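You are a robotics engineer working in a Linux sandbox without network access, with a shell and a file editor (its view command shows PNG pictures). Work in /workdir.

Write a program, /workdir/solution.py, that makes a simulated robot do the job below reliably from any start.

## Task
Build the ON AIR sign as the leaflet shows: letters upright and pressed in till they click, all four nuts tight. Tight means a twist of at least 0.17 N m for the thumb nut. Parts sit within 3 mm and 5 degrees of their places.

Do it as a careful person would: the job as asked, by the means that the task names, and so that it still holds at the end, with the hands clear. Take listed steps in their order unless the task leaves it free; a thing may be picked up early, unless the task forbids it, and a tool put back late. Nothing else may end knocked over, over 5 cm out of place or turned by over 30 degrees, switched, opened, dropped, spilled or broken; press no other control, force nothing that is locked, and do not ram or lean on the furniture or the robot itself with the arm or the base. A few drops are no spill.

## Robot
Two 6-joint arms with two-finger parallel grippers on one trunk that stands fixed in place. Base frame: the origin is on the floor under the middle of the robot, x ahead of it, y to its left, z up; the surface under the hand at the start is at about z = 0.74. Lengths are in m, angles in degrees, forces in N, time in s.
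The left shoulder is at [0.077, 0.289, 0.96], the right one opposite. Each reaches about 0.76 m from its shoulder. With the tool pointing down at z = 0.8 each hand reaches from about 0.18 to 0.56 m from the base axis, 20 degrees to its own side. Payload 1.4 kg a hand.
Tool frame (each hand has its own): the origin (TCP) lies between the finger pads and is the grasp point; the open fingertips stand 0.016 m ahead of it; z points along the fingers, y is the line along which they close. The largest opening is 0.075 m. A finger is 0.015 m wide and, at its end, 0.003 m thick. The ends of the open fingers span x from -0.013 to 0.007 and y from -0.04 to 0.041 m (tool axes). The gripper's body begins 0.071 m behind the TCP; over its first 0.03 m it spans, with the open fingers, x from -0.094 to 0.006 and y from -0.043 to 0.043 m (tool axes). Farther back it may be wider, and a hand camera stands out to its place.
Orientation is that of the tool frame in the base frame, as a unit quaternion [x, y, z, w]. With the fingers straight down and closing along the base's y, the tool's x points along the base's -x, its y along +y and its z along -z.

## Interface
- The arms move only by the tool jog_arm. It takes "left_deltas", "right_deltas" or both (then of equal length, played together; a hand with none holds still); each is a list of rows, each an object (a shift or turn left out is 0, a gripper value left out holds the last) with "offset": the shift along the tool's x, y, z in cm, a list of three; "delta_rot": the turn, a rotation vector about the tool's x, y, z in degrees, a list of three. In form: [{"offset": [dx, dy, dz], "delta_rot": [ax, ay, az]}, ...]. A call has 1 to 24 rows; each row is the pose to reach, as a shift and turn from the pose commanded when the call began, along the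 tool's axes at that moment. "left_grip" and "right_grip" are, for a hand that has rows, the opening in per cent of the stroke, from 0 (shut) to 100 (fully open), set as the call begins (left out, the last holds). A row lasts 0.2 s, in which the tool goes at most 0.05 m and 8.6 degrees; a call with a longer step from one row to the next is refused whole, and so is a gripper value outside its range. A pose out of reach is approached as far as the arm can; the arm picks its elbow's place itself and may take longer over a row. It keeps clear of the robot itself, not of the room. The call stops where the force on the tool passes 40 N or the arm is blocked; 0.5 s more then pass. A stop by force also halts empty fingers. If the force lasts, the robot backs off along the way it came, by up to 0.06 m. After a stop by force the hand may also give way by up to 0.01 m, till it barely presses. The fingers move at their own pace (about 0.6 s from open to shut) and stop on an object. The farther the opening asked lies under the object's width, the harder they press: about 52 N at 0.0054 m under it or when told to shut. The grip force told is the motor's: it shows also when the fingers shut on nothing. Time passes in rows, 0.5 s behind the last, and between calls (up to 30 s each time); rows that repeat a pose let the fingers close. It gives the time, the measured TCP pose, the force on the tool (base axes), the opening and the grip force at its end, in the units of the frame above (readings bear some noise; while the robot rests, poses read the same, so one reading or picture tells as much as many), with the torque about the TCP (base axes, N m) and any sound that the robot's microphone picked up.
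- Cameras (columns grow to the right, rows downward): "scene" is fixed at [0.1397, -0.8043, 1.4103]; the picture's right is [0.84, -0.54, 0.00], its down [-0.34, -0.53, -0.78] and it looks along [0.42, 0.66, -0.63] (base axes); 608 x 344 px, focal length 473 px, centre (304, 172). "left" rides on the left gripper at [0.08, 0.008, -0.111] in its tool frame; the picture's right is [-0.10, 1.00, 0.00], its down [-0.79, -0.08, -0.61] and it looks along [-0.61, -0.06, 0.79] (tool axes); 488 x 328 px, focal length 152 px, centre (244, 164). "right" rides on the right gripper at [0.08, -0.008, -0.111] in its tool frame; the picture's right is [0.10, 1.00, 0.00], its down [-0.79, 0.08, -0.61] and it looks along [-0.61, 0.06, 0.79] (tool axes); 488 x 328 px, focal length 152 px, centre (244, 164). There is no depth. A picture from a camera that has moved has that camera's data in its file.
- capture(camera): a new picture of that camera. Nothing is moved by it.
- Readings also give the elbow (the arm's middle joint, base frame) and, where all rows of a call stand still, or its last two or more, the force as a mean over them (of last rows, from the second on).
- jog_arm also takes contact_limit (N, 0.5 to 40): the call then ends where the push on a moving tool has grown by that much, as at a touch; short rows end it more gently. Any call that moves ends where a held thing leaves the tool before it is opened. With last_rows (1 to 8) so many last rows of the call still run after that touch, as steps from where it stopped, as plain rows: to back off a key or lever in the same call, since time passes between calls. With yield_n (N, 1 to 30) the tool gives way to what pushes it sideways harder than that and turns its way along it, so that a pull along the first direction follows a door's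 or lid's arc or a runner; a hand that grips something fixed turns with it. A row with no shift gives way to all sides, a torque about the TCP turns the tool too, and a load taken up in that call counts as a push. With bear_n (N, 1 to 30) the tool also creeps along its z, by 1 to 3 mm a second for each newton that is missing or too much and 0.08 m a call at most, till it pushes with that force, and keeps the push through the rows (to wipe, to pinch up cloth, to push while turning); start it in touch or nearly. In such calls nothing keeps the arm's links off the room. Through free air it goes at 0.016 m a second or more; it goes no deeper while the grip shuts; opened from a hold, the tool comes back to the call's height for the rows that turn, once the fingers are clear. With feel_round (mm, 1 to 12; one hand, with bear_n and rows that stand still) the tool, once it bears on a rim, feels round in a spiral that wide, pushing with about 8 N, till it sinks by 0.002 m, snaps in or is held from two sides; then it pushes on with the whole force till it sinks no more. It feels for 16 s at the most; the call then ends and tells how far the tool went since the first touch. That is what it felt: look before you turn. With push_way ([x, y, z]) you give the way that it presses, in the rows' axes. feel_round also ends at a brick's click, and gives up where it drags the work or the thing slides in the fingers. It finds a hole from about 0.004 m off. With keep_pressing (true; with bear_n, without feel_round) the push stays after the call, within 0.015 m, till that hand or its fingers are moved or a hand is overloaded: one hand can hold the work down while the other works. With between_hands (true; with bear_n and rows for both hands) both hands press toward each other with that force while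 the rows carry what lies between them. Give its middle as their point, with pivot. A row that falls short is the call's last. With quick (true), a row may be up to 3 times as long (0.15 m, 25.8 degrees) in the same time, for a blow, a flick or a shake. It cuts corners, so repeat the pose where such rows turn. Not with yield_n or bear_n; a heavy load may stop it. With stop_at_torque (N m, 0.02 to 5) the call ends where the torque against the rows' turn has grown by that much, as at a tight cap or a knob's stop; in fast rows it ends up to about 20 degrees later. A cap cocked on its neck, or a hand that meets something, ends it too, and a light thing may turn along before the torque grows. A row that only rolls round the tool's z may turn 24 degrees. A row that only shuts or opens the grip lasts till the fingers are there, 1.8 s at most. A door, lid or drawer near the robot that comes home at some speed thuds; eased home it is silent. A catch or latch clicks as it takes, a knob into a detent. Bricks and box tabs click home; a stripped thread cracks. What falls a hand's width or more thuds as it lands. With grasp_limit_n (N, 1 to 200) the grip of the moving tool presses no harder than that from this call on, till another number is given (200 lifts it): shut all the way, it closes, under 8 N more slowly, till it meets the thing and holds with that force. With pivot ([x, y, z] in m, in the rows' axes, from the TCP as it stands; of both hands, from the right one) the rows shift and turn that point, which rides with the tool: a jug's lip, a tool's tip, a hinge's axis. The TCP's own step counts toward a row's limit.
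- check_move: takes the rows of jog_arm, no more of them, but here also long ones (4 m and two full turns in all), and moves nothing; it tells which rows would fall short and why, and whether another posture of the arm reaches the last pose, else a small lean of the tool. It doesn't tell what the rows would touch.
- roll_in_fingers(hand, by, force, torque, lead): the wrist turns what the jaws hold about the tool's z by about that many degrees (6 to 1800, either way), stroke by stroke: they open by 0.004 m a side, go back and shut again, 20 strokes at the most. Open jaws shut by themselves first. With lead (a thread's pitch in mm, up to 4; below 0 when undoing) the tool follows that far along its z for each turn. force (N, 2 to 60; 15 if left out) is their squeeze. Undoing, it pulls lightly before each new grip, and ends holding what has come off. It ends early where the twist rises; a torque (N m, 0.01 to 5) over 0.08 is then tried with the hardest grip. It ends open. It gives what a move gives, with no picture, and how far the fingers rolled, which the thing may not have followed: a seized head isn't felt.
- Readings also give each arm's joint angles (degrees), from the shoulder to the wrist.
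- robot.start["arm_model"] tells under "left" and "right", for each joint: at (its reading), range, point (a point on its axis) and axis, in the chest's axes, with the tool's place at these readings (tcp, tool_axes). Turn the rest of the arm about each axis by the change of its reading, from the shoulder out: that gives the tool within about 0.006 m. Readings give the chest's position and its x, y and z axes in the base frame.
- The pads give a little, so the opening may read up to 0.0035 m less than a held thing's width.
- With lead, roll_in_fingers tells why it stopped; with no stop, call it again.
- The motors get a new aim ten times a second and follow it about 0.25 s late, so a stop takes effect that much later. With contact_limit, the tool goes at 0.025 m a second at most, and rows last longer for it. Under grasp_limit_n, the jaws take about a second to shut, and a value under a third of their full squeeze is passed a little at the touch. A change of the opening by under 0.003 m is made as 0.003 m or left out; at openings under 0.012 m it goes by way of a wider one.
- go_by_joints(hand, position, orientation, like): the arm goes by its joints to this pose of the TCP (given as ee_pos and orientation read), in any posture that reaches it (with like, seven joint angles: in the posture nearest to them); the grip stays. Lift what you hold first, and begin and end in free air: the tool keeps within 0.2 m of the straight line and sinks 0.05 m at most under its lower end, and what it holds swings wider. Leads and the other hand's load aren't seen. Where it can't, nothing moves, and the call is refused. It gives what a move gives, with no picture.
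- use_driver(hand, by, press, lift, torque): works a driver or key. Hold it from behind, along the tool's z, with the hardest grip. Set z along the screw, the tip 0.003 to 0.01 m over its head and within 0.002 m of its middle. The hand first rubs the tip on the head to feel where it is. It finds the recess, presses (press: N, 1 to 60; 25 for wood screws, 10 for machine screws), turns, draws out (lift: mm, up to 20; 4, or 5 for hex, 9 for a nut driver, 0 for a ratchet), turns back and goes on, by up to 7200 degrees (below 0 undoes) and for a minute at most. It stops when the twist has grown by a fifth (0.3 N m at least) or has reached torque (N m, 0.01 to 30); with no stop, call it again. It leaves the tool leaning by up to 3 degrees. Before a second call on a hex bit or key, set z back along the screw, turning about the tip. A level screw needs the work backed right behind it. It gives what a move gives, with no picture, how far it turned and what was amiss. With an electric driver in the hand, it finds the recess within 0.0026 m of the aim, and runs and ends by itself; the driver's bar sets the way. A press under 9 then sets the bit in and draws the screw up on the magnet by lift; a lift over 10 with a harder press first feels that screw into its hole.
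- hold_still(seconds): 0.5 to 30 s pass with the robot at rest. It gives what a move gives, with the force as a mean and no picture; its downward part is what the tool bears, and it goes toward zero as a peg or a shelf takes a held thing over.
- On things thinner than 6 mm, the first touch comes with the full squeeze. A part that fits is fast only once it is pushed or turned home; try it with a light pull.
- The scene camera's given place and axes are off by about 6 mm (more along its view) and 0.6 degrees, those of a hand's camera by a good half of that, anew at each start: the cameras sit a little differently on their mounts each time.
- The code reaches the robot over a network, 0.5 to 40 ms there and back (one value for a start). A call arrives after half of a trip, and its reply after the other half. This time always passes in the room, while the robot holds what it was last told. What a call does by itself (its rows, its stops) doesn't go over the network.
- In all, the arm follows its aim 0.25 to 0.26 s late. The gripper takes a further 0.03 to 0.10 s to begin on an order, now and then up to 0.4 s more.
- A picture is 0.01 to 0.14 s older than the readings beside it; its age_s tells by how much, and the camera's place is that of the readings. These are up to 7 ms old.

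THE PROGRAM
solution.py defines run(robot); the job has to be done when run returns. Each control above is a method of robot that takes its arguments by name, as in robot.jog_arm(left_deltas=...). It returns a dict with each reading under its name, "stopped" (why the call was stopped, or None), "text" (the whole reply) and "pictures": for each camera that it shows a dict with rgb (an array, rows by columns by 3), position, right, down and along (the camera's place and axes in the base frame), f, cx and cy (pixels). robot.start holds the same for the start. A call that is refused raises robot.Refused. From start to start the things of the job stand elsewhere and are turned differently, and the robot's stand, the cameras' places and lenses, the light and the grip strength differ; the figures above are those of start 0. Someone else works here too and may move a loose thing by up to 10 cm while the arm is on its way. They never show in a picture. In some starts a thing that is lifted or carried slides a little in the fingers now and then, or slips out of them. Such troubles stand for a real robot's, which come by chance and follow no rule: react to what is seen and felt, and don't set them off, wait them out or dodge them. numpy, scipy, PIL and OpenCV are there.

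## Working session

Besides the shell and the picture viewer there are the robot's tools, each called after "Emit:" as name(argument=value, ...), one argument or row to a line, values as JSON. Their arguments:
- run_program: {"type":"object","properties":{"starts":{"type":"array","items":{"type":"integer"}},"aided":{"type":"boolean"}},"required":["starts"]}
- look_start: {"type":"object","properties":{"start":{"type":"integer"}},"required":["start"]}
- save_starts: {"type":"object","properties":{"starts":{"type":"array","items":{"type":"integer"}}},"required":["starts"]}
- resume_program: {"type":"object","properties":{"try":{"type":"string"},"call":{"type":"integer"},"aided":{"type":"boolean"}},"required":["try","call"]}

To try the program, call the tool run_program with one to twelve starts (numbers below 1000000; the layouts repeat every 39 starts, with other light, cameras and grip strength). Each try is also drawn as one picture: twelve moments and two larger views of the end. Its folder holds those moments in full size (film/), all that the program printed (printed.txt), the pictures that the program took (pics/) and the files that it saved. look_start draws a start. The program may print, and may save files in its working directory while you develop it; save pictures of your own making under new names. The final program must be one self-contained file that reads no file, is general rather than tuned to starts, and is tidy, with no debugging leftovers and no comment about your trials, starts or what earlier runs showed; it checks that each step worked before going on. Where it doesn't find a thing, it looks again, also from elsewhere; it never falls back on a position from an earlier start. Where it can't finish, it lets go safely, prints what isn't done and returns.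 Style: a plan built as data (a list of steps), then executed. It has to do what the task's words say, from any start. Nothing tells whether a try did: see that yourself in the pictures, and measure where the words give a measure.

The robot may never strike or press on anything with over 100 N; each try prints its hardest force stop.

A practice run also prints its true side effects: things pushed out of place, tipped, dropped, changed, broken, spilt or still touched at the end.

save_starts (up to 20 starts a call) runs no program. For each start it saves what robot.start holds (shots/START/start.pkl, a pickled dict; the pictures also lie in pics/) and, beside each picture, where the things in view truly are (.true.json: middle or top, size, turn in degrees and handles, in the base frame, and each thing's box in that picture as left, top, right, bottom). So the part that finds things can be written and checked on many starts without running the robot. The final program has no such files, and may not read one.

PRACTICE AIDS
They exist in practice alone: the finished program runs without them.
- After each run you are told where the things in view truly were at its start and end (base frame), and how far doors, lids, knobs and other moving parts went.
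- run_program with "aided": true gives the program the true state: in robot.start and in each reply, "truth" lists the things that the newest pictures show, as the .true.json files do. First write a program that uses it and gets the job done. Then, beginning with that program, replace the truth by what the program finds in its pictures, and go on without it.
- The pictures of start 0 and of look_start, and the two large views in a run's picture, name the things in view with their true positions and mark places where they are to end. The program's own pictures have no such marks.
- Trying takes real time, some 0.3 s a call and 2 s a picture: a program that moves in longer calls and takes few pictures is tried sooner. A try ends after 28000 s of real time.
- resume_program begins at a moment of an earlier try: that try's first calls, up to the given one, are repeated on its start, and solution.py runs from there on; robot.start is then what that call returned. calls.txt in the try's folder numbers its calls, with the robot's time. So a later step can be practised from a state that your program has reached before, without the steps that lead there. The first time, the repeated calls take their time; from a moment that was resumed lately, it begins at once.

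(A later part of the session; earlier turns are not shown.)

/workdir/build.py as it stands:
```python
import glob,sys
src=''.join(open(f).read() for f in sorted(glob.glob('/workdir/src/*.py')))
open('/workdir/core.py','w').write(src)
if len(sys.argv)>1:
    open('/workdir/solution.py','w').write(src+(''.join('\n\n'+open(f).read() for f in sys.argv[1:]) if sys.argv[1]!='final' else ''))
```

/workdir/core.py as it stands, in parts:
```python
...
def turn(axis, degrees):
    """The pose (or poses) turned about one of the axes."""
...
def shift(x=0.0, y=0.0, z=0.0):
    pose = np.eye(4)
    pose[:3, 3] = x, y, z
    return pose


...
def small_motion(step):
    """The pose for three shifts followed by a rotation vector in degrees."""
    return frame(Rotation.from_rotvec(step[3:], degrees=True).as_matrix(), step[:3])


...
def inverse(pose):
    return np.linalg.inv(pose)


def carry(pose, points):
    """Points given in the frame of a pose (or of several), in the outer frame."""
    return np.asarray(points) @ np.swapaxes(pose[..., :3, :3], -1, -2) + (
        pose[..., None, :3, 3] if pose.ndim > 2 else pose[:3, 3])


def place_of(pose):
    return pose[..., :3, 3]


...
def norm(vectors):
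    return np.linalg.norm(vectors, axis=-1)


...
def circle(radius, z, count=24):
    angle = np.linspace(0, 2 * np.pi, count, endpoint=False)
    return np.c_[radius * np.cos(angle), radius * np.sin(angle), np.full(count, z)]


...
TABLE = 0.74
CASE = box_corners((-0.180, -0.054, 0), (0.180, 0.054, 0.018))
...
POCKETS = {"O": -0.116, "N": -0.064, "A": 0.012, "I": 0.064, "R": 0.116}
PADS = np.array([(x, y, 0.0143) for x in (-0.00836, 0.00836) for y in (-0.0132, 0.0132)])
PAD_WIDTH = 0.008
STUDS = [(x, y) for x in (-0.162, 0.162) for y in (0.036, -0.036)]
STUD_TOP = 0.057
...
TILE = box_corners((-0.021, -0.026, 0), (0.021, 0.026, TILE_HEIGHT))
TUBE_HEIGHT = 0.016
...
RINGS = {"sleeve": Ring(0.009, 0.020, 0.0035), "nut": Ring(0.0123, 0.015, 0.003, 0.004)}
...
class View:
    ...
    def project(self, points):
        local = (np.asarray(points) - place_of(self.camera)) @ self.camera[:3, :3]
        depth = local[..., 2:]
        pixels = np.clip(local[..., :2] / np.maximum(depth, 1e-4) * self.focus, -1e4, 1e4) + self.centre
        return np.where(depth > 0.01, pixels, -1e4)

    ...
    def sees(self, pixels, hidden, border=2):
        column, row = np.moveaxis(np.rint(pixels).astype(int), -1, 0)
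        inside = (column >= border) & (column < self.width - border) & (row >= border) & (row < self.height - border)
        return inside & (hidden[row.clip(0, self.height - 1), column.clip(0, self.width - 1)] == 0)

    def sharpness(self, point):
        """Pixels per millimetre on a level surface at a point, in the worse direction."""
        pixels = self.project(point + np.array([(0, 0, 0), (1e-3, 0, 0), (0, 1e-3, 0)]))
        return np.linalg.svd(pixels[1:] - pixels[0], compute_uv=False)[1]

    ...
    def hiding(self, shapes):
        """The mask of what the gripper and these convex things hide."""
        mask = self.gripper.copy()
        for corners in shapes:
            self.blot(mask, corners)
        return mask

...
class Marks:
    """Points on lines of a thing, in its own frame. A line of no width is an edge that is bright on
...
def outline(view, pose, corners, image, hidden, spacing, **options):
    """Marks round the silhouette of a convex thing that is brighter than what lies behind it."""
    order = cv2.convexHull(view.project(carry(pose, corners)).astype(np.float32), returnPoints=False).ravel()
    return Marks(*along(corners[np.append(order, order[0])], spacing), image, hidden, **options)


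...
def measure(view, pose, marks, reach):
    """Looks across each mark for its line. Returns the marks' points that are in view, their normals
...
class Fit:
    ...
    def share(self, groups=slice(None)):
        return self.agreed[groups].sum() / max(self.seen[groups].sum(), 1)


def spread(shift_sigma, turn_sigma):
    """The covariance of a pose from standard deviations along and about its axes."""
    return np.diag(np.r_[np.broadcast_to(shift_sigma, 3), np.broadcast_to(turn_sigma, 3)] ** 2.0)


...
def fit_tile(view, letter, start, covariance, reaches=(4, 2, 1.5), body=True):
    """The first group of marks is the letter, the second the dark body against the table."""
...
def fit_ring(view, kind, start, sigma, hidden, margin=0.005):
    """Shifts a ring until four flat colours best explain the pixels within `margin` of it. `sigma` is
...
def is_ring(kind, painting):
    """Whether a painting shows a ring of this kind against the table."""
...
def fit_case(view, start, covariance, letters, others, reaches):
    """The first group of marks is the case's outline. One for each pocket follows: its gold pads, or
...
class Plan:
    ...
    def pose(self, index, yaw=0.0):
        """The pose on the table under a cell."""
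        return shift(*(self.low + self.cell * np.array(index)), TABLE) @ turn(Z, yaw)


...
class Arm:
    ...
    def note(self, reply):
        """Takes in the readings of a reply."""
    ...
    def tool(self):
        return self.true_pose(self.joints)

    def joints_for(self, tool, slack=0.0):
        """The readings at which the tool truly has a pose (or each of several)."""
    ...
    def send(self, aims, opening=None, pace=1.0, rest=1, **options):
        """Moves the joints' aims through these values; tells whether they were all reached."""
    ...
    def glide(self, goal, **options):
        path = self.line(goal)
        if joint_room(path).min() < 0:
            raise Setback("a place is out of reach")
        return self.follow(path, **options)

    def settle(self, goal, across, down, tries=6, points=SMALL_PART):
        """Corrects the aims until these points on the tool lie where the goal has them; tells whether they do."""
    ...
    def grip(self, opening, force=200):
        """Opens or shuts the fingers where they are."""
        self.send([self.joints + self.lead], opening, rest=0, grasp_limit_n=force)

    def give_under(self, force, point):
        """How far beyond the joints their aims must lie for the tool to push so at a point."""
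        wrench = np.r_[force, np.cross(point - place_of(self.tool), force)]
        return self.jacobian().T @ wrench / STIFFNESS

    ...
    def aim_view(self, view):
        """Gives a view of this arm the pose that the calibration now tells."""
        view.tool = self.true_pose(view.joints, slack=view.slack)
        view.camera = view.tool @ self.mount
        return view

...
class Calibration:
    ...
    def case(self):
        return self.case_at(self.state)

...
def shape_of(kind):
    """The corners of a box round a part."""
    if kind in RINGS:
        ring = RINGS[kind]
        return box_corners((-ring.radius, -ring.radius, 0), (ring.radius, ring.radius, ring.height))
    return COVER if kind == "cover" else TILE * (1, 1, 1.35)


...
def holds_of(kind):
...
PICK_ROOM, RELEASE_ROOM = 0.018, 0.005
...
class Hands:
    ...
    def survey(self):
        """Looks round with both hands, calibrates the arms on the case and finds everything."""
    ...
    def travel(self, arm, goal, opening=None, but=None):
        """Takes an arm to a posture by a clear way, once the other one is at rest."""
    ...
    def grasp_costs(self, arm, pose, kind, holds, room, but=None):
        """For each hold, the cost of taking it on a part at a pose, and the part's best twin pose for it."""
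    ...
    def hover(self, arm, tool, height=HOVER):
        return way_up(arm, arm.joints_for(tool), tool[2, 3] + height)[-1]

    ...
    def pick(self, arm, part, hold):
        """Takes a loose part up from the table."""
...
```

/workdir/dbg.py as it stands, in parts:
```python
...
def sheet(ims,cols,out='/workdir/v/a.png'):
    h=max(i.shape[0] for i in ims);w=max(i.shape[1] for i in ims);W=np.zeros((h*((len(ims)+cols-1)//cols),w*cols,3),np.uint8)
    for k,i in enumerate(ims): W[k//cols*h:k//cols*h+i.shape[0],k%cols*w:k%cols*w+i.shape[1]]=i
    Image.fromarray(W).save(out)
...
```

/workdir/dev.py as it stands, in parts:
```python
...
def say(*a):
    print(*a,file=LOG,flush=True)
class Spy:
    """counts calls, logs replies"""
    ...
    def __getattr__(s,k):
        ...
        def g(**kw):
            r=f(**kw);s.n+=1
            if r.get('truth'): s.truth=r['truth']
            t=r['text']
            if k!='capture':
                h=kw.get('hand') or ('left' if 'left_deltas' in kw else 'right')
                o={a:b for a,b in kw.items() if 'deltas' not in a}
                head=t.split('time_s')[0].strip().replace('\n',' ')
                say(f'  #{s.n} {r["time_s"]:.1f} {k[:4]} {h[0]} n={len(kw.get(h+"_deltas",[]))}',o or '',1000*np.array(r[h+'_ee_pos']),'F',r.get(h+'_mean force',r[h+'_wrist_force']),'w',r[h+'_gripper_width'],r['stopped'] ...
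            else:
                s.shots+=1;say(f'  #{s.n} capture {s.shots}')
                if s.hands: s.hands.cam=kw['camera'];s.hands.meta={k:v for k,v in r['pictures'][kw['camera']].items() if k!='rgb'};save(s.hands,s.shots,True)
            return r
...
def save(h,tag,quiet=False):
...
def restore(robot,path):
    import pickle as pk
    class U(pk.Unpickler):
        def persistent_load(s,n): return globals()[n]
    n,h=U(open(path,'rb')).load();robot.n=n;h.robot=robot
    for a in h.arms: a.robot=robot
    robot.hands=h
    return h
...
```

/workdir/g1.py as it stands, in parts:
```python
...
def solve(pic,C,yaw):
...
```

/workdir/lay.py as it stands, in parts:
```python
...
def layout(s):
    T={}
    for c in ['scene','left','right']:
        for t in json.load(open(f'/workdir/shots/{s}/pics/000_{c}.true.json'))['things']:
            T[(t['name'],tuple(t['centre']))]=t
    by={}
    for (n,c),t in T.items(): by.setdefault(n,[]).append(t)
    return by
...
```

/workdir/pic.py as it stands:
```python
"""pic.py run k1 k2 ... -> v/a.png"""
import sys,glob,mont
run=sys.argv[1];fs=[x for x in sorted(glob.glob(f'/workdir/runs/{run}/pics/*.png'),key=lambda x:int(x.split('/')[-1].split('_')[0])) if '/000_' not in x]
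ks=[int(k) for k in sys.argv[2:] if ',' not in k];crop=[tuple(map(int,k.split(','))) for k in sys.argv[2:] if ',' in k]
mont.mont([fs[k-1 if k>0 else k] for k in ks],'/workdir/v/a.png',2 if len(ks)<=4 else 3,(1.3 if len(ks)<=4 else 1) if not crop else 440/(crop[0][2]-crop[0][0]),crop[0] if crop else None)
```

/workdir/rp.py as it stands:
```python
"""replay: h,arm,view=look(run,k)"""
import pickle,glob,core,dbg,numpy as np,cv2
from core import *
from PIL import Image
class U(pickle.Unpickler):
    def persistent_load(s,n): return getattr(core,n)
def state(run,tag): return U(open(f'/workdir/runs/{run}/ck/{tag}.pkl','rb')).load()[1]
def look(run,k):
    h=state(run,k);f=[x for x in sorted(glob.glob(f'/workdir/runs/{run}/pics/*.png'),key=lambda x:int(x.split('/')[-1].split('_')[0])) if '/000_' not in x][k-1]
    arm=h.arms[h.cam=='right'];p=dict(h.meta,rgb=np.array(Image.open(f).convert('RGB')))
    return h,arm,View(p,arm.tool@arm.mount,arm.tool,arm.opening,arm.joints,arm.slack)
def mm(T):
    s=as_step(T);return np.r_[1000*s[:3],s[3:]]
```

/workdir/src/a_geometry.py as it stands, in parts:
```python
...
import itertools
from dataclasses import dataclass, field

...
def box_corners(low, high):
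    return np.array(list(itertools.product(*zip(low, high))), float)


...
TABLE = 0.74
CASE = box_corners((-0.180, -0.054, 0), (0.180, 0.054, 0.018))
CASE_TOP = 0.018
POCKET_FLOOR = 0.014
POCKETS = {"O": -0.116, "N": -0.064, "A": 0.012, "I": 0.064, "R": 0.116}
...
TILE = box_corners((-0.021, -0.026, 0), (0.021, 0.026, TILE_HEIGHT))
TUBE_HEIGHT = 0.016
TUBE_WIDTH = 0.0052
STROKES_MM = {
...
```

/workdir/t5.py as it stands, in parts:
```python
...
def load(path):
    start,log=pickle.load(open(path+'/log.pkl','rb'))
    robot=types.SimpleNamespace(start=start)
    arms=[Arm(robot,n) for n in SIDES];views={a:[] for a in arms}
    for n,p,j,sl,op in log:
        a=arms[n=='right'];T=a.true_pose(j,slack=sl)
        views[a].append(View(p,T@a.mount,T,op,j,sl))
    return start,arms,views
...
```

```bash
cd /workdir && python3 pic.py 020_start4 5 6 11 12 164,60,324,200
```

```text
(no output)
```

View /workdir/v/a.png

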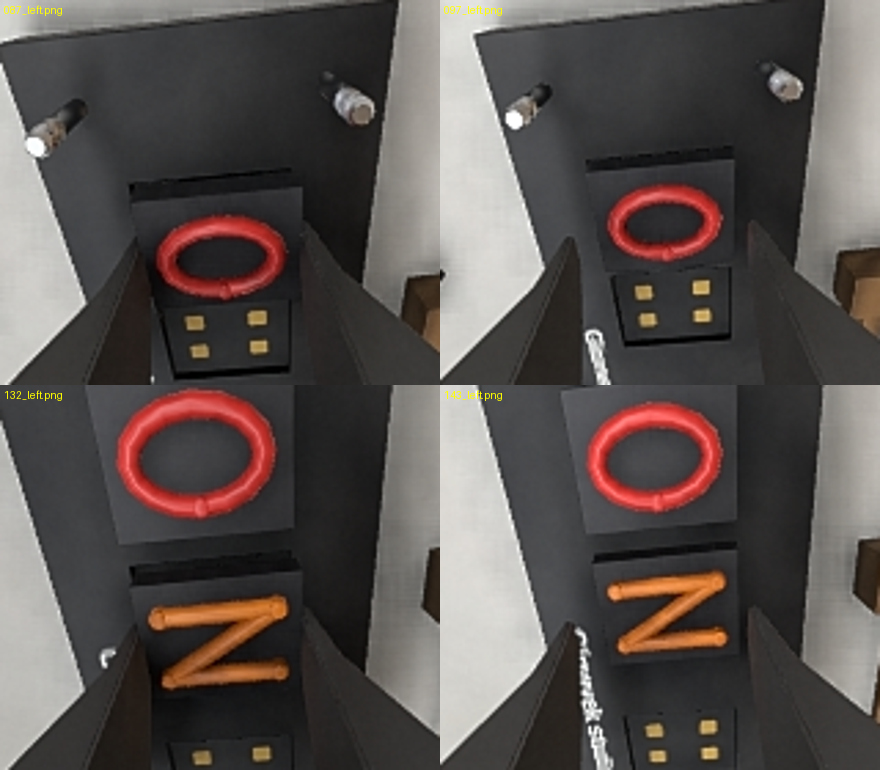

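View /workdir/runs/020_start4/film.png

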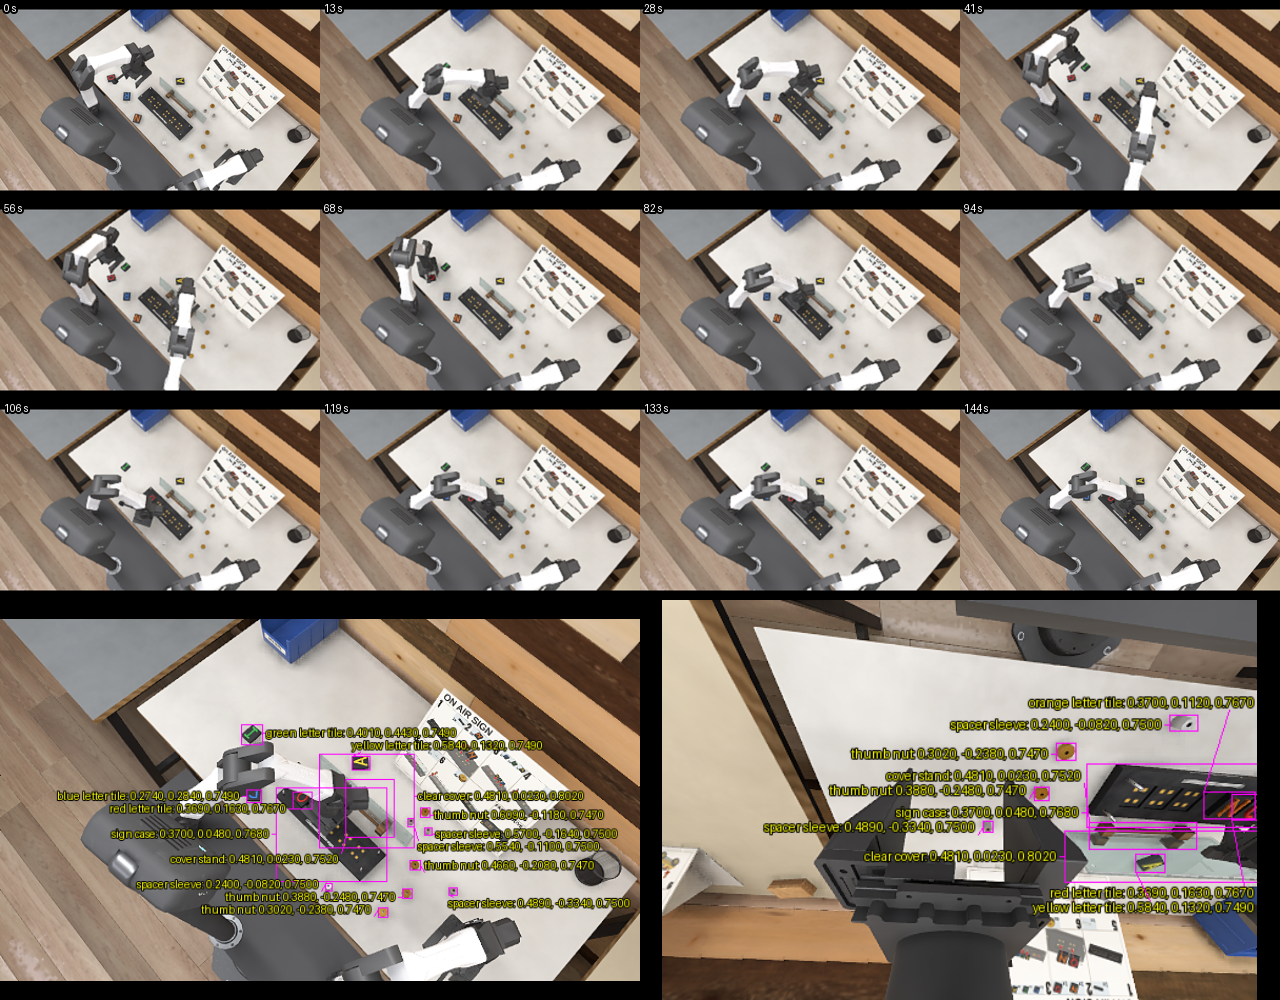

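```bash
cd /workdir && cat > r2.py <<'E'
from rp import *
ims=[]
for run,k,L in [('019_start4',7,'O'),('019_start4',8,'N'),('019_start4',9,'N'),('020_start4',6,'N'),('020_start4',9,'N'),('020_start4',12,'N')]:
    h,arm,v=look(run,k);b=state('019_start4','survey').bench if run[:3]=='019' else h.bench
    if run[:3]=='019':
        hh=state(run,'survey');hh.arms[0].aim_view(v)
    fit=fit_case(v,b.case,spread(.003,.5),b.letters,[],(5,3,2,1.5))
    c=v.project(carry(fit.pose,(POCKETS[L],0,.016)));S=6
    M=np.array([[S,0,240-S*c[0]],[0,S,240-S*c[1]]]);im=cv2.warpAffine(np.clip(v.rgb*1.6,0,1)**.8*255,M,(480,480),flags=cv2.INTER_CUBIC).clip(0,255).astype(np.uint8)
    for z,col in((.014,(0,255,0)),(.018,(255,0,0))):
        for p in v.project(carry(fit.pose@shift(POCKETS[L],0,z),TILE[::2])): cv2.circle(im,tuple(np.rint(M@np.r_[p,1]).astype(int)),2,col,-1)
    ims.append(im)
dbg.sheet(ims,3)
E
python3 r2.py
```

```text
(no output)
```

View /workdir/v/a.png

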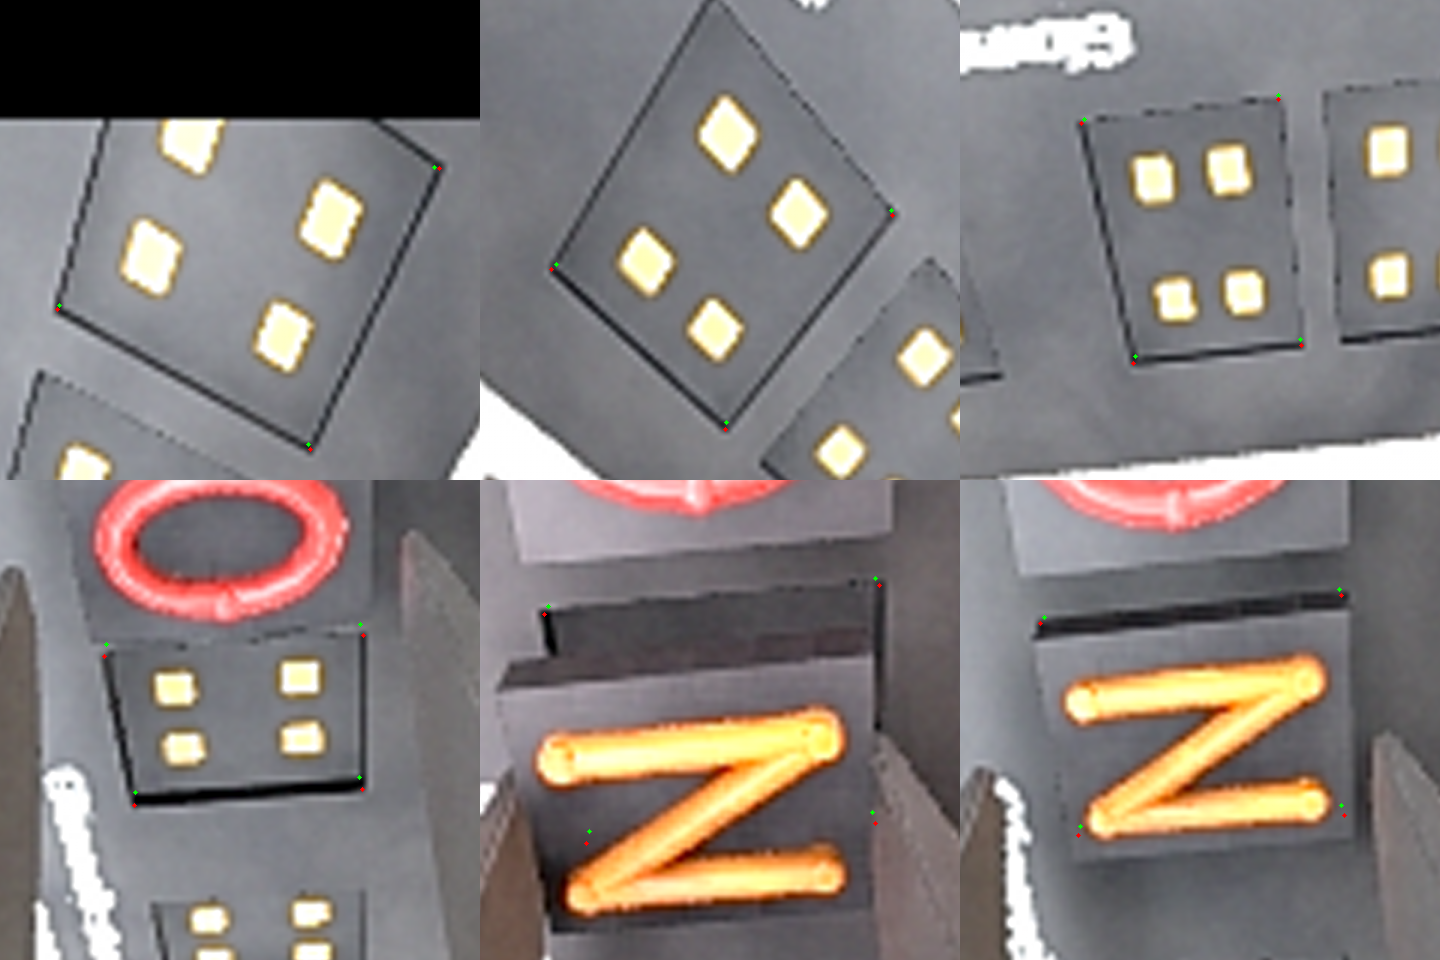

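```bash
cd /workdir && cat > r3.py <<'E'
from rp import *
from scipy.optimize import least_squares
# bundle: camera poses free; unknown: case top z, pad z, O tile pose
obs=[]
hh=state('019_start4','survey')
for run,k in [('019_start4',k) for k in (5,6,7,8,9,14,15,16,17,18)]+[('020_start4',k) for k in (6,9,10,11,12)]:
    h,arm,v=look(run,k);b=h.bench
    if run[:3]=='019': hh.arms[h.cam=='right'].aim_view(v);b=hh.bench
    hid=[carry(v.tool@arm.load.pose,shape_of(arm.load.kind))] if arm.load else []
    hid+=[carry(b.case@s,shape_of(k_)) for k_,s in b.fitted]
    show=dbg.spy(core);f0=core.fit_pose
    fit=fit_case(v,b.case,spread(.003,.5),[],hid,(5,3,2,1.5))
    H=v.hiding(hid);G=[outline(v,fit.pose,CASE,-v.grey,H,.004,contrast=.2),Marks(np.vstack([np.tile(PADS+(x,0,0),(2,1)) for x in POCKETS.values()]),np.tile(np.repeat(np.eye(3)[:2],4,axis=0),(5,1)),v.rgb[...,0].copy(),H,PAD_WIDTH)]
    o=[measure(v,fit.pose,g,1.5) for g in G]
    T={}
    for L in b.letters:
        f=fit_tile(v,L,fit.pose@shift(POCKETS[L],0,.016),spread((.002,.002,.004),(.1,.1,1)),body=False)
        print(k,L,mm(inverse(fit.pose@shift(POCKETS[L],0,.014))@f.pose),f.agreed,f.seen)
    obs.append((v,fit.pose,o))
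def res(p):
    out=[]
    for i,(v,pose,o) in enumerate(obs):
        T=pose@small_motion(p[5+6*i:11+6*i]*[1e-3,1e-3,1e-3,1,1,1])
        for j,(P,n,t,f) in enumerate(o):
            P=P.copy()
            if j==0: P[:,2]*=1+p[0]/18;P[:,1]*=1+p[2]/54
            else: P[:,2]+=p[1]/1000;P[:,0]*=1+p[3]/100
            out.append(((t-(v.project(carry(T,P))*n).sum(1))/(.5,.15)[j])[f])
    return np.r_[np.concatenate(out),p[4],p[5:]/30]
r=least_squares(res,np.zeros(5+6*len(obs)),loss='soft_l1');C=np.linalg.inv(r.jac.T@r.jac)
print(r.x[:4],np.sqrt(np.diag(C))[:4],r.fun.std())
E
python3 r3.py; grep -h -A12 '"sign case"' shots/4/pics/000_scene.true.json | tr -d ' \n' | cut -c1-400; python3 -c "
import lay
for k,v in lay.layout(4).items(): print(k,v[0])"
```

```text
6 O [ 0.21 -0.25  1.84 -0.   -0.    0.08] [32] [32]
9 O [ 0.69 -0.22  0.79 -0.    0.    0.15] [32] [32]
10 O [ 0.45 -0.25  0.55 -0.    0.    0.13] [32] [32]
11 O [ 0.39 -0.26  0.79 -0.    0.    0.11] [32] [32]
12 O [ 0.22 -0.22  0.64  0.    0.   -0.02] [32] [32]
12 N [-0.4  -0.29  2.35 -0.   -0.    0.29] [18] [18]
[-0.71 -1.21 -0.23  0.19] [0.53 0.47 0.03 0.06] 0.2968473827820739
{"time_s":0.0,"things":[{"name":"signcase","centre":[0.37,0.048,0.768],"size":[0.36,0.108,0.057],"yaw":-90.0,"tilt":0,"foot_top_z":[0.74,0.797],"box":[262,146,367,249]},{"name":"spacersleeve","centre":[0.57,-0.164,0.75],"size":[0.018,0.018,0.02],"yaw":-127.0,"tilt":0,"foot_top_z":[0.74,0.76],"box":[403,198,410,205]},{"name":"spacersleeve","centre":[0.24,-0.082,0.75],"size":[0.018,0.018,0.02],"yaw"
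sign case {'name': 'sign case', 'centre': [0.37, 0.048, 0.768], 'size': [0.36, 0.108, 0.057], 'yaw': -90.0, 'tilt': 0, 'foot_top_z': [0.74, 0.797], 'box': [341, 112, 488, 162]}
spacer sleeve {'name': 'spacer sleeve', 'centre': [0.57, -0.164, 0.75], 'size': [0.018, 0.018, 0.02], 'yaw': -127.0, 'tilt': 0, 'foot_top_z': [0.74, 0.76]}
clear cover {'name': 'clear cover', 'centre': [0.481, 0.023, 0.802], 'size': [0.36, 0.108, 0.005], 'yaw': -88.0, 'tilt': 90, 'foot_top_z': [0.748, 0.856], 'box': [325, 172, 488, 205]}
red letter tile {'name': 'red letter tile', 'centre': [0.284, 0.444, 0.749], 'size': [0.042, 0.052, 0.019], 'yaw': 63.0, 'tilt': 0, 'foot_top_z': [0.74, 0.759]}
orange letter tile {'name': 'orange letter tile', 'centre': [0.226, 0.134, 0.749], 'size': [0.042, 0.052, 0.019], 'yaw': -59.0, 'tilt': 0, 'foot_top_z': [0.74, 0.759]}
yellow letter tile {'name': 'yellow letter tile', 'centre': [0.584, 0.132, 0.749], 'size': [0.042, 0.052, 0.019], 'yaw': 50.0, 'tilt': 0, 'foot_top_z': [0.74, 0.759], 'box': [386, 190, 410, 206]}
green letter tile {'name': 'green letter tile', 'centre': [0.401, 0.443, 0.749], 'size': [0.042, 0.052, 0.019], 'yaw': -87.0, 'tilt': 0, 'foot_top_z': [0.74, 0.759]}
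blue letter tile {'name': 'blue letter tile', 'centre': [0.274, 0.284, 0.749], 'size': [0.042, 0.052, 0.019], 'yaw': 135.0, 'tilt': 0, 'foot_top_z': [0.74, 0.759]}
thumb nut {'name': 'thumb nut', 'centre': [0.466, -0.208, 0.747], 'size': [0.025, 0.025, 0.015], 'yaw': -131.0, 'tilt': 0, 'foot_top_z': [0.74, 0.755], 'box': [303, 162, 314, 171]}
cover stand {'name': 'cover stand', 'centre': [0.481, 0.023, 0.752], 'size': [0.204, 0.056, 0.024], 'yaw': -88.0, 'tilt': 0, 'foot_top_z': [0.74, 0.764], 'box': [345, 164, 433, 185]}
```

```bash
cd /workdir && cat > r4.py <<'E'
from rp import *
from scipy.optimize import least_squares
# triangulate loose things in the case's frame from views that show the case
hh=state('019_start4','survey');b=hh.bench
rays={}
for k in (4,5,6,7,8,9,13,14,15,16,17,18):
    h,arm,v=look('019_start4',k);hh.arms[h.cam=='right'].aim_view(v)
    fit=fit_case(v,b.case,spread(.003,.5),[],[],(5,3,2,1.5))
    if fit.agreed.sum()<60: continue
    D=b.case@inverse(fit.pose);v.camera=D@v.camera;v.tool=D@v.tool
    for i,p in enumerate(b.loose):
        if v.sharpness(place_of(p.pose))<.3 or not v.sees(v.project(carry(p.pose,shape_of(p.kind))),v.gripper).all(): continue
        if p.kind in RINGS:
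            f=fit_ring(v,p.kind,p.pose,(.003,.003,1e-5),v.gripper)
            if not is_ring(p.kind,f): continue
            P=carry(f.pose,(0,0,RINGS[p.kind].height))
        else:
            f=fit_tile(v,p.kind,p.pose,spread((.003,.003,1e-5),(.01,.01,3)),body=False)
            if f.share()<.8: continue
            P=carry(f.pose,(0,0,TUBE_HEIGHT))
        rays.setdefault((p.kind,i),[]).append((place_of(v.camera),P))
    for i,xy in enumerate(STUDS):
        P=carry(b.case,(*xy,STUD_TOP));u=v.project(P)
        if v.sees(u,v.gripper,8) and v.sharpness(P)>.7: rays.setdefault(('stud',i),[]).append((k,v,u))
ims=[]
for key,R in rays.items():
    if key[0]=='stud':
        for k,v,u in R:
            S=8;M=np.array([[S,0,120-S*u[0]],[0,S,120-S*u[1]]]);im=cv2.warpAffine(np.clip(v.rgb*.8,0,1)**.7*255,M,(240,240),flags=cv2.INTER_CUBIC).clip(0,255).astype(np.uint8)
            for z,col in((.057,(255,0,0)),(.053,(0,255,0)),(.018,(0,0,255))):
                for p in v.project(carry(b.case@shift(*STUDS[key[1]]),circle(.003,z,12))): cv2.circle(im,tuple(np.rint(M@np.r_[p,1]).astype(int)),1,col,-1)
            ims.append(im)
        continue
    if len(R)<2: continue
    A=np.zeros((3,3));c=np.zeros(3)
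    for o,P in R: d=(P-o)/norm(P-o);Q=np.eye(3)-np.outer(d,d);A+=Q;c+=Q@o
    X=np.linalg.solve(A,c);print(key,len(R),'z',round(1000*(X[2]-TABLE),1),'sig',np.sqrt(inverse(A)[2,2]).round(1))
dbg.sheet(ims[:18],6)
E
python3 r4.py
```

```text
('N', 1) 2 z 15.4 sig 1.5
('A', 4) 2 z 22.3 sig 4.8
('nut', 7) 3 z 11.5 sig 2.9
('nut', 11) 3 z 13.9 sig 2.5
('sleeve', 9) 2 z 18.4 sig 1.2
('sleeve', 6) 2 z 15.6 sig 3.0
('nut', 8) 3 z 11.0 sig 1.7
('nut', 12) 2 z 10.4 sig 3.0
```

View /workdir/v/a.png

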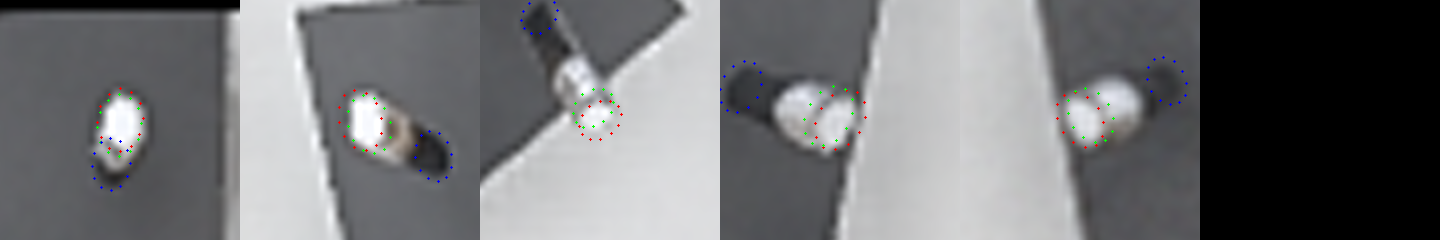

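```bash
cd /workdir && cat > r5.py <<'E'
from rp import *
ims=[]
for run,k in [('019_start4',21),('019_start4',22),('020_start4',5),('020_start4',6),('020_start4',9),('020_start4',12)]:
    h,arm,v=look(run,k);b=h.bench
    hid=[carry(v.tool@arm.load.pose,shape_of(arm.load.kind))] if arm.load else []
    hid+=[carry(b.case@s,shape_of(k_)) for k_,s in b.fitted]
    fit=fit_case(v,b.case,spread(.001,.15),[],hid,(5,3,2,1.5))
    for i in (0,1):
            u=v.project(carry(fit.pose,(*STUDS[i],.047)))
            S=7;M=np.array([[S,0,120-S*u[0]],[0,S,120-S*u[1]]]);im=cv2.warpAffine(np.clip(v.rgb*.8,0,1)**.7*255,M,(240,240),flags=cv2.INTER_CUBIC).clip(0,255).astype(np.uint8)
            for z,r,col in((.053,.002,(255,0,0)),(.052,.003,(0,255,0)),(.038,.003,(0,200,255)),(.018,.003,(0,0,255))):
                for p in v.project(carry(fit.pose@shift(*STUDS[i]),circle(r,z,12))): cv2.circle(im,tuple(np.rint(M@np.r_[p,1]).astype(int)),1,col,-1)
            ims.append(im)
dbg.sheet(ims,6)
E
python3 r5.py
```

```text
(no output)
```

View /workdir/v/a.png

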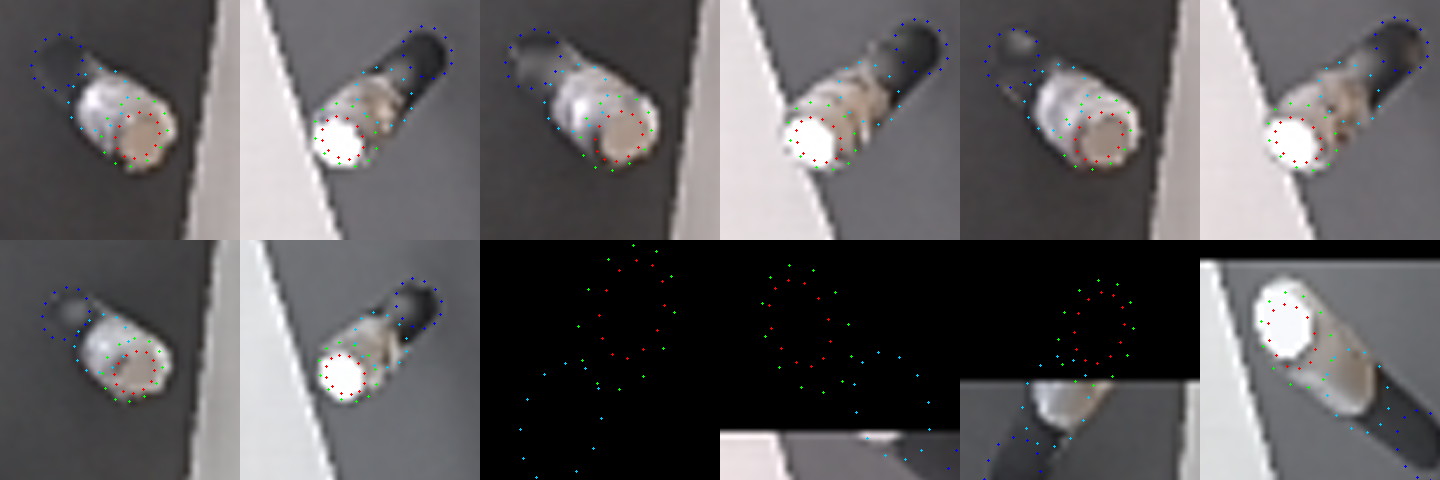

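```bash
cd /workdir && python3 - <<'E'
p='src/a_geometry.py';s=open(p).read()
s=s.replace("CASE = box_corners((-0.180, -0.054, 0), (0.180, 0.054, 0.018))\nCASE_TOP = 0.018\nPOCKET_FLOOR = 0.014","CASE_TOP = 0.022\nCASE = box_corners((-0.180, -0.054, 0.0043), (0.180, 0.054, CASE_TOP))\nPOCKET_FLOOR = 0.018").replace("0.0143","0.0181").replace("TUBE_HEIGHT = 0.016\n","TUBE_HEIGHT = 0.0162\n")
s=s.replace("from dataclasses import dataclass, field","from dataclasses import dataclass")
open(p,'w').write(s)
s=open('dev.py').read()
s=s.replace("head=t.split('time_s')[0].strip().replace('\\n',' ')","head=' | '.join(l for l in t.split('\\n') if not l.startswith(('time_s','left_','right_','chest ','stops so far','left joints allow','right joints allow')))")
s=s.replace("r['stopped'] or '',r.get('sound',''),head[:300] if not head.startswith('Moved') or len(head)>60 else '')","head[:400])")
s=s.replace("if 'deltas' not in a}","if 'deltas' not in a and a!='hand'}").replace("'w',r[h+'_gripper_width']","'w',r[h+'_gripper_width'],*(['T',r[h+'_ft_torque']] if k!='jog_arm' or 'stop_at_torque' in kw else [])")
open('dev.py','w').write(s)
E
cat > x1.py <<'E'
def run(robot):
    robot=Spy(robot);h=robot.hands=Hands(robot);h.survey();b=h.bench;save(h,'survey')
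    for letter in 'ON':
        part=[p for p in b.loose if p.kind==letter][0];seat=shift(POCKETS[letter],0,POCKET_FLOOR);holds=holds_of(letter);best=[]
        for arm in h.arms:
            c1,_=h.grasp_costs(arm,part.pose,letter,holds,PICK_ROOM,part);c2,tw=h.grasp_costs(arm,b.case@seat,letter,holds,RELEASE_ROOM,part)
            c=c1+c2+np.array([abs(x.pitch)/10 for x in holds]);i=c.argmin();best.append((c[i],arm,holds[i],inverse(b.case)@tw[i]))
        c,arm,hold,seat=min(best,key=lambda x:x[0]);say(letter,c,arm.name,hold.pitch,hold.width)
        h.pick(arm,part,hold);say('held',mm(hold.pose@arm.load.pose))
        h.look(arm);say('held',mm(hold.pose@arm.load.pose))
        h.travel(arm,h.hover(arm,b.case@seat@inverse(arm.load.pose),0.012))
        v,case=h.look(arm);say('held',mm(hold.pose@arm.load.pose),'case',mm(inverse(b.case)@case),'tile',mm(inverse(case@seat)@arm.tool@arm.load.pose))
        goal=case@seat@inverse(arm.load.pose)
        arm.glide(shift(z=0.007)@goal);say(arm.settle(shift(z=0.007)@goal,0.001,0.0015),mm(inverse(case@seat)@arm.tool@arm.load.pose))
        save(h,'above'+letter)
        for z in (-0.007,-0.006):
            arm.send([arm.lead+arm.joints_for(shift(z=z)@arm.tool)],rest=2)
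            say('z',z,mm(inverse(case@seat)@arm.tool@arm.load.pose))
        v,case=h.look(arm);say('held',mm(hold.pose@arm.load.pose),'case',mm(inverse(b.case)@case),'tile',mm(inverse(case@seat)@arm.tool@arm.load.pose))
        save(h,'down'+letter)
        q=arm.joints
        arm.grip(0)
        for F in (10,15,20,25,30,35,40):
            ok=arm.send([q+arm.give_under(np.array([0,0,-F]),place_of(arm.tool@arm.load.pose))],rest=2)
            say('F',F,ok,mm(inverse(case@seat)@arm.tool@arm.load.pose))
            if not ok or 'click' in arm.reply['text']: break
        arm.send([q]);arm.grip(hold.width+RELEASE_ROOM);arm.load=None;b.fitted.append((letter,seat))
        arm.glide(shift(z=0.03)@arm.tool);h.look(arm)
    save(h,'end')
E
python3 build.py dev.py x1.py
```

```text
(no output)
```

Emit:
run_program(
  starts=[4],
)

```text
start 4: the program crashed; ended at 122 s after 82 calls; force stops 0; side effects: ns n is still touched; picture: runs/021_start4/film.png
truly, at the start (base frame, m): sign case middle [0.37, 0.048, 0.768], turned -90.0 degrees; spacer sleeve middle [0.57, -0.164, 0.75], turned -127.0 degrees; spacer sleeve middle [0.24, -0.082, 0.75], turned -135.0 degrees; spacer sleeve middle [0.554, -0.11, 0.75], turned 138.0 degrees; spacer sleeve middle [0.489, -0.334, 0.75], turned -36.0 degrees; clear cover middle [0.481, 0.023, 0.802], turned -88.0 degrees; red letter tile middle [0.284, 0.444, 0.749], turned 63.0 degrees; orange letter tile middle [0.226, 0.134, 0.749], turned -59.0 degrees; yellow letter tile middle [0.584, 0.132, 0.749], turned 50.0 degrees; green letter tile middle [0.401, 0.443, 0.749], turned -87.0 degrees; blue letter tile middle [0.274, 0.284, 0.749], turned 135.0 degrees; thumb nut middle [0.466, -0.208,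 0.747], turned -131.0 degrees; thumb nut middle [0.609, -0.118, 0.747], turned -109.0 degrees; thumb nut middle [0.302, -0.238, 0.747], turned 102.0 degrees; thumb nut middle [0.388, -0.248, 0.747], turned 20.0 degrees; cover stand middle [0.481, 0.023, 0.752], turned -88.0 degrees
truly, at the end (base frame, m): sign case middle [0.37, 0.048, 0.768], turned -90.0 degrees; spacer sleeve middle [0.57, -0.164, 0.75], turned -127.0 degrees; spacer sleeve middle [0.24, -0.082, 0.75], turned -135.0 degrees; spacer sleeve middle [0.554, -0.11, 0.75], turned 138.0 degrees; spacer sleeve middle [0.489, -0.334, 0.75], turned -36.0 degrees; clear cover middle [0.481, 0.023, 0.802], turned -88.0 degrees; red letter tile middle [0.374, 0.161, 0.771], turned 91.0 degrees; orange letter tile middle [0.367, 0.111, 0.778], turned -89.0 degrees; yellow letter tile middle [0.584, 0.132, 0.749], turned 50.0 degrees; green letter tile middle [0.401, 0.443, 0.749], turned -87.0 degrees; blue letter tile middle [0.274, 0.284, 0.749], turned 135.0 degrees; thumb nut middle [0.466, -0.208, 0.747], turned -131.0 degrees; thumb nut middle [0.609, -0.118, 0.747], turned -109.0 degrees; thumb nut middle [0.302, -0.238, 0.747], turned 102.0 degrees; thumb nut middle [0.388, -0.248, 0.747], turned 20.0 degrees; cover stand middle [0.481, 0.023, 0.752], turned -88.0 degrees
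Traceback (most recent call last):
  File "solution.py", line 1379, in run
    v,case=h.look(arm);say('held',mm(hold.pose@arm.load.pose),'case',mm(inverse(b.case)@case),'tile',mm(inverse(case@seat)@arm.tool@arm.load.pose))
                                                                        ~~~~~~~~~~~~~~~^~~~~
ValueError: matmul: Input operand 1 does not have enough dimensions (has 0, gufunc core with signature (n?,k),(k,m?)->(n?,m?) requires 1)
```

```bash
cd /workdir && tail -n +41 runs/021_start4/log.txt | cut -c1-230
```

```text
CHECKPOINT survey 40
O 0.5822849716887698 left 0 0.042
  #41 75.4 jog_ l n=7  [282.6 445.5 803.3] F [-0.24, -0.12, 0.77] w 0.075 
  #42 76.3 jog_ l n=1 {'grasp_limit_n': 200, 'left_grip': 80.0} [282.1 445.4 802.8] F [0.0, 0.03, 1.01] w 0.0601 
  #43 capture 19
  #44 78.9 jog_ l n=7  [283.3 447.1 761.5] F [0.0, 0.2, 0.4] w 0.0601 
  #45 79.8 jog_ l n=2  [283.4 447.2 761.8] F [-0.5, 0.1, -0.3] w 0.0601 
  #46 80.7 jog_ l n=2  [283.1 447.3 761.8] F [-0.6, -0.3, 0.1] w 0.0601 
  #47 81.6 jog_ l n=2  [283.4 447.4 762.3] F [-0.1, -0.7, 0.1] w 0.0601 
  #48 83.1 jog_ l n=1 {'grasp_limit_n': 30, 'left_grip': 0.0} [283.8 447.4 762.5] F [0.6, 0.12, -0.17] w 0.0412 
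held [-0.   -0.85  0.86  0.    0.    0.  ]
  #49 capture 20
held [-0.16 -1.18  1.07 -0.09  0.03 -0.12]
  #50 87.7 jog_ l n=18  [366.4 158.6 789.8] F [1.6, -0.9, 0.1] w 0.0412 
  #51 capture 21
held [-0.15 -1.32  1.12 -0.47  0.07 -0.21] case [ 0.21  0.37 -0.27  0.03 -0.1  -0.  ] tile [-0.32  1.13 11.03 -0.07  0.05 -0.27]
  #52 88.9 jog_ l n=3  [368.4 158.8 784.9] F [-1.4, 0.6, 0.5] w 0.0412 
  #53 89.8 jog_ l n=2  [368.9 159.  784.9] F [-1.4, -0.1, 0.1] w 0.0412 
  #54 90.7 jog_ l n=2  [369.4 159.5 783.9] F [0.7, -0.2, -0.4] w 0.0412 
  #55 91.6 jog_ l n=2  [365.9 160.9 782.5] F [1.0, -0.6, -1.3] w 0.0412 
  #56 92.5 jog_ l n=2  [365.4 160.3 784.4] F [0.8, 0.2, -1.3] w 0.0412 
  #57 93.4 jog_ l n=2  [367.4 159.6 785.9] F [-0.9, -0.2, -1.5] w 0.0412 
True [-0.04  0.53  7.14  0.14 -0.19  0.03]
CHECKPOINT aboveO 57
  #58 94.5 jog_ l n=3  [370.3 158.5 785.1] F [-0.85, 0.05, -0.37] w 0.0412 
z -0.007 [-1.26 -2.46  6.32 -0.4   0.16  0.03]
  #59 95.7 jog_ l n=3  [374.  157.1 782.6] F [0.24, 0.02, 1.64] w 0.0412 
z -0.006 [-2.79 -6.35  3.79 -1.37  0.63  0.14]
  #60 capture 22
held [-0.19 -1.33  1.2  -0.53  0.12 -0.32] case [ 0.09  0.2  -0.22  0.02 -0.09 -0.03] tile [-2.93 -6.28  3.97 -1.43  0.66  0.06]
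CHECKPOINT downO 60
  #61 97.0 jog_ l n=1 {'grasp_limit_n': 200, 'left_grip': 0.0} [374.  157.3 782.6] F [-0.5, 0.1, 1.79] w 0.041 
  #62 98.0 jog_ l n=3  [373.9 157.5 781.6] F [0.64, 0.48, 8.25] w 0.041 
F 10 True [-2.49 -6.17  2.97 -1.32  0.54  0.17]
  #63 99.2 jog_ l n=3  [373.4 157.2 781.2] F [0.35, 0.39, 12.61] w 0.041 
F 15 True [-2.92 -5.62  2.58 -1.2   0.88  0.18]
  #64 100.2 jog_ l n=3  [373.3 157.1 780.5] F [0.38, 0.45, 18.3] w 0.041 
F 20 True [-3.01 -5.52  1.88 -1.2   0.88  0.18]
  #65 101.4 jog_ l n=3  [373.2 157.2 780. ] F [0.24, 0.59, 22.62] w 0.041 
F 25 True [-2.85 -5.43  1.38 -1.2   0.76  0.17]
  #66 102.5 jog_ l n=3  [372.1 157.2 779.1] F [0.4, -0.05, 27.29] w 0.041 
F 30 True [-2.79 -4.31  0.48 -1.1   0.65  0.06]
  #67 103.6 jog_ l n=3  [369.4 158.6 775.4] F [-0.34, -0.16, 30.63] w 0.041 
F 35 True [-1.28 -1.49 -3.18 -0.44  0.41  0.06]
  #68 104.7 jog_ l n=3  [369.1 158.7 774.3] F [-0.71, 0.54, 34.19] w 0.041 
F 40 True [-1.13 -1.17 -4.28 -0.33  0.3   0.06]
  #69 105.8 jog_ l n=3  [373.6 156.2 782.5] F [0.8, -1.3, -0.1] w 0.041 
  #70 106.7 jog_ l n=1 {'grasp_limit_n': 200, 'left_grip': 62.66666666666667} [373.7 156.5 782.5] F [-0.17, 0.03, -0.01] w 0.047 
  #71 108.2 jog_ l n=5  [373.7 158.1 812.4] F [0.8, -0.3, -0.7] w 0.047 
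  #72 capture 23
N 1.002842042397783 left -5 0.052
  #73 111.7 jog_ l n=12  [224.8 127.3 803. ] F [0.93, -0.8, -0.44] w 0.047 
  #74 112.5 jog_ l n=1 {'grasp_limit_n': 200, 'left_grip': 93.33333333333333} [224.8 127.5 803.1] F [0.54, -0.32, -0.7] w 0.07 
  #75 capture 24
  #76 115.6 jog_ l n=7  [224.4 124.  762.4] F [0.4, 0.7, 0.8] w 0.07 
  #77 116.5 jog_ l n=2  [224.6 124.  762.3] F [-0.2, 1.8, 1.0] w 0.07 
  #78 117.4 jog_ l n=2  [225.7 122.1 762.5] F [0.2, 1.1, 0.4] w 0.07 
  #79 118.9 jog_ l n=1 {'grasp_limit_n': 30, 'left_grip': 0.0} [225.8 122.  762.6] F [-0.24, 0.74, -0.28] w 0.0512 
held [0.11 0.   1.02 0.   0.   0.  ]
  #80 capture 25
held [ 0.36 -0.02  1.4   0.06 -1.42 -0.11]
  #81 122.5 jog_ l n=13  [368.5 100.9 790.9] F [0.3, -0.1, 0.1] w 0.0512 
  #82 capture 26
```

```bash
cd /workdir && cat > x2.py <<'E'
def run(robot):
    robot=Spy(robot);h=restore(robot,'/workdir/runs/021_start4/ck/aboveO.pkl');b=h.bench;arm=h.arms[0]
    seat=shift(POCKETS['O'],0,POCKET_FLOOR)@turn(Z,180)
    off=lambda:mm(inverse(b.case@seat)@arm.tool@arm.load.pose)
    goal=b.case@seat@inverse(arm.load.pose)
    for dx,dy in [(0,0),(0,0),(.002,0),(0,.002),(-.002,-.002),(.003,-.003)]:
        G=shift(dx,dy)@goal
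        arm.glide(shift(z=.02)@G);arm.glide(shift(z=.008)@G);say('pre',dx,dy,off(),arm.lead)
        arm.glide(shift(z=-.003)@G,rest=2);say('down',off(),arm.lead)
        if off()[2]>2:
            way=list(arm.tool[:3,:3].T@[0,0,-1])
            r=arm.note(robot.jog_arm(left_deltas=[{}],bear_n=8,feel_round=4,push_way=way));arm.lead=np.zeros(6);say('felt',off())
    q=arm.joints
    for F in (10,15,20,25,30,35,40):
            ok=arm.send([q+arm.give_under(np.array([0,0,-F]),place_of(arm.tool@arm.load.pose))],rest=2)
            say('F',F,ok,off())
            if not ok or 'click' in arm.reply['text']: break
    arm.send([q]);arm.grip(.047);arm.glide(shift(z=0.03)@arm.tool)
E
python3 build.py dev.py x2.py
```

```text
(no output)
```

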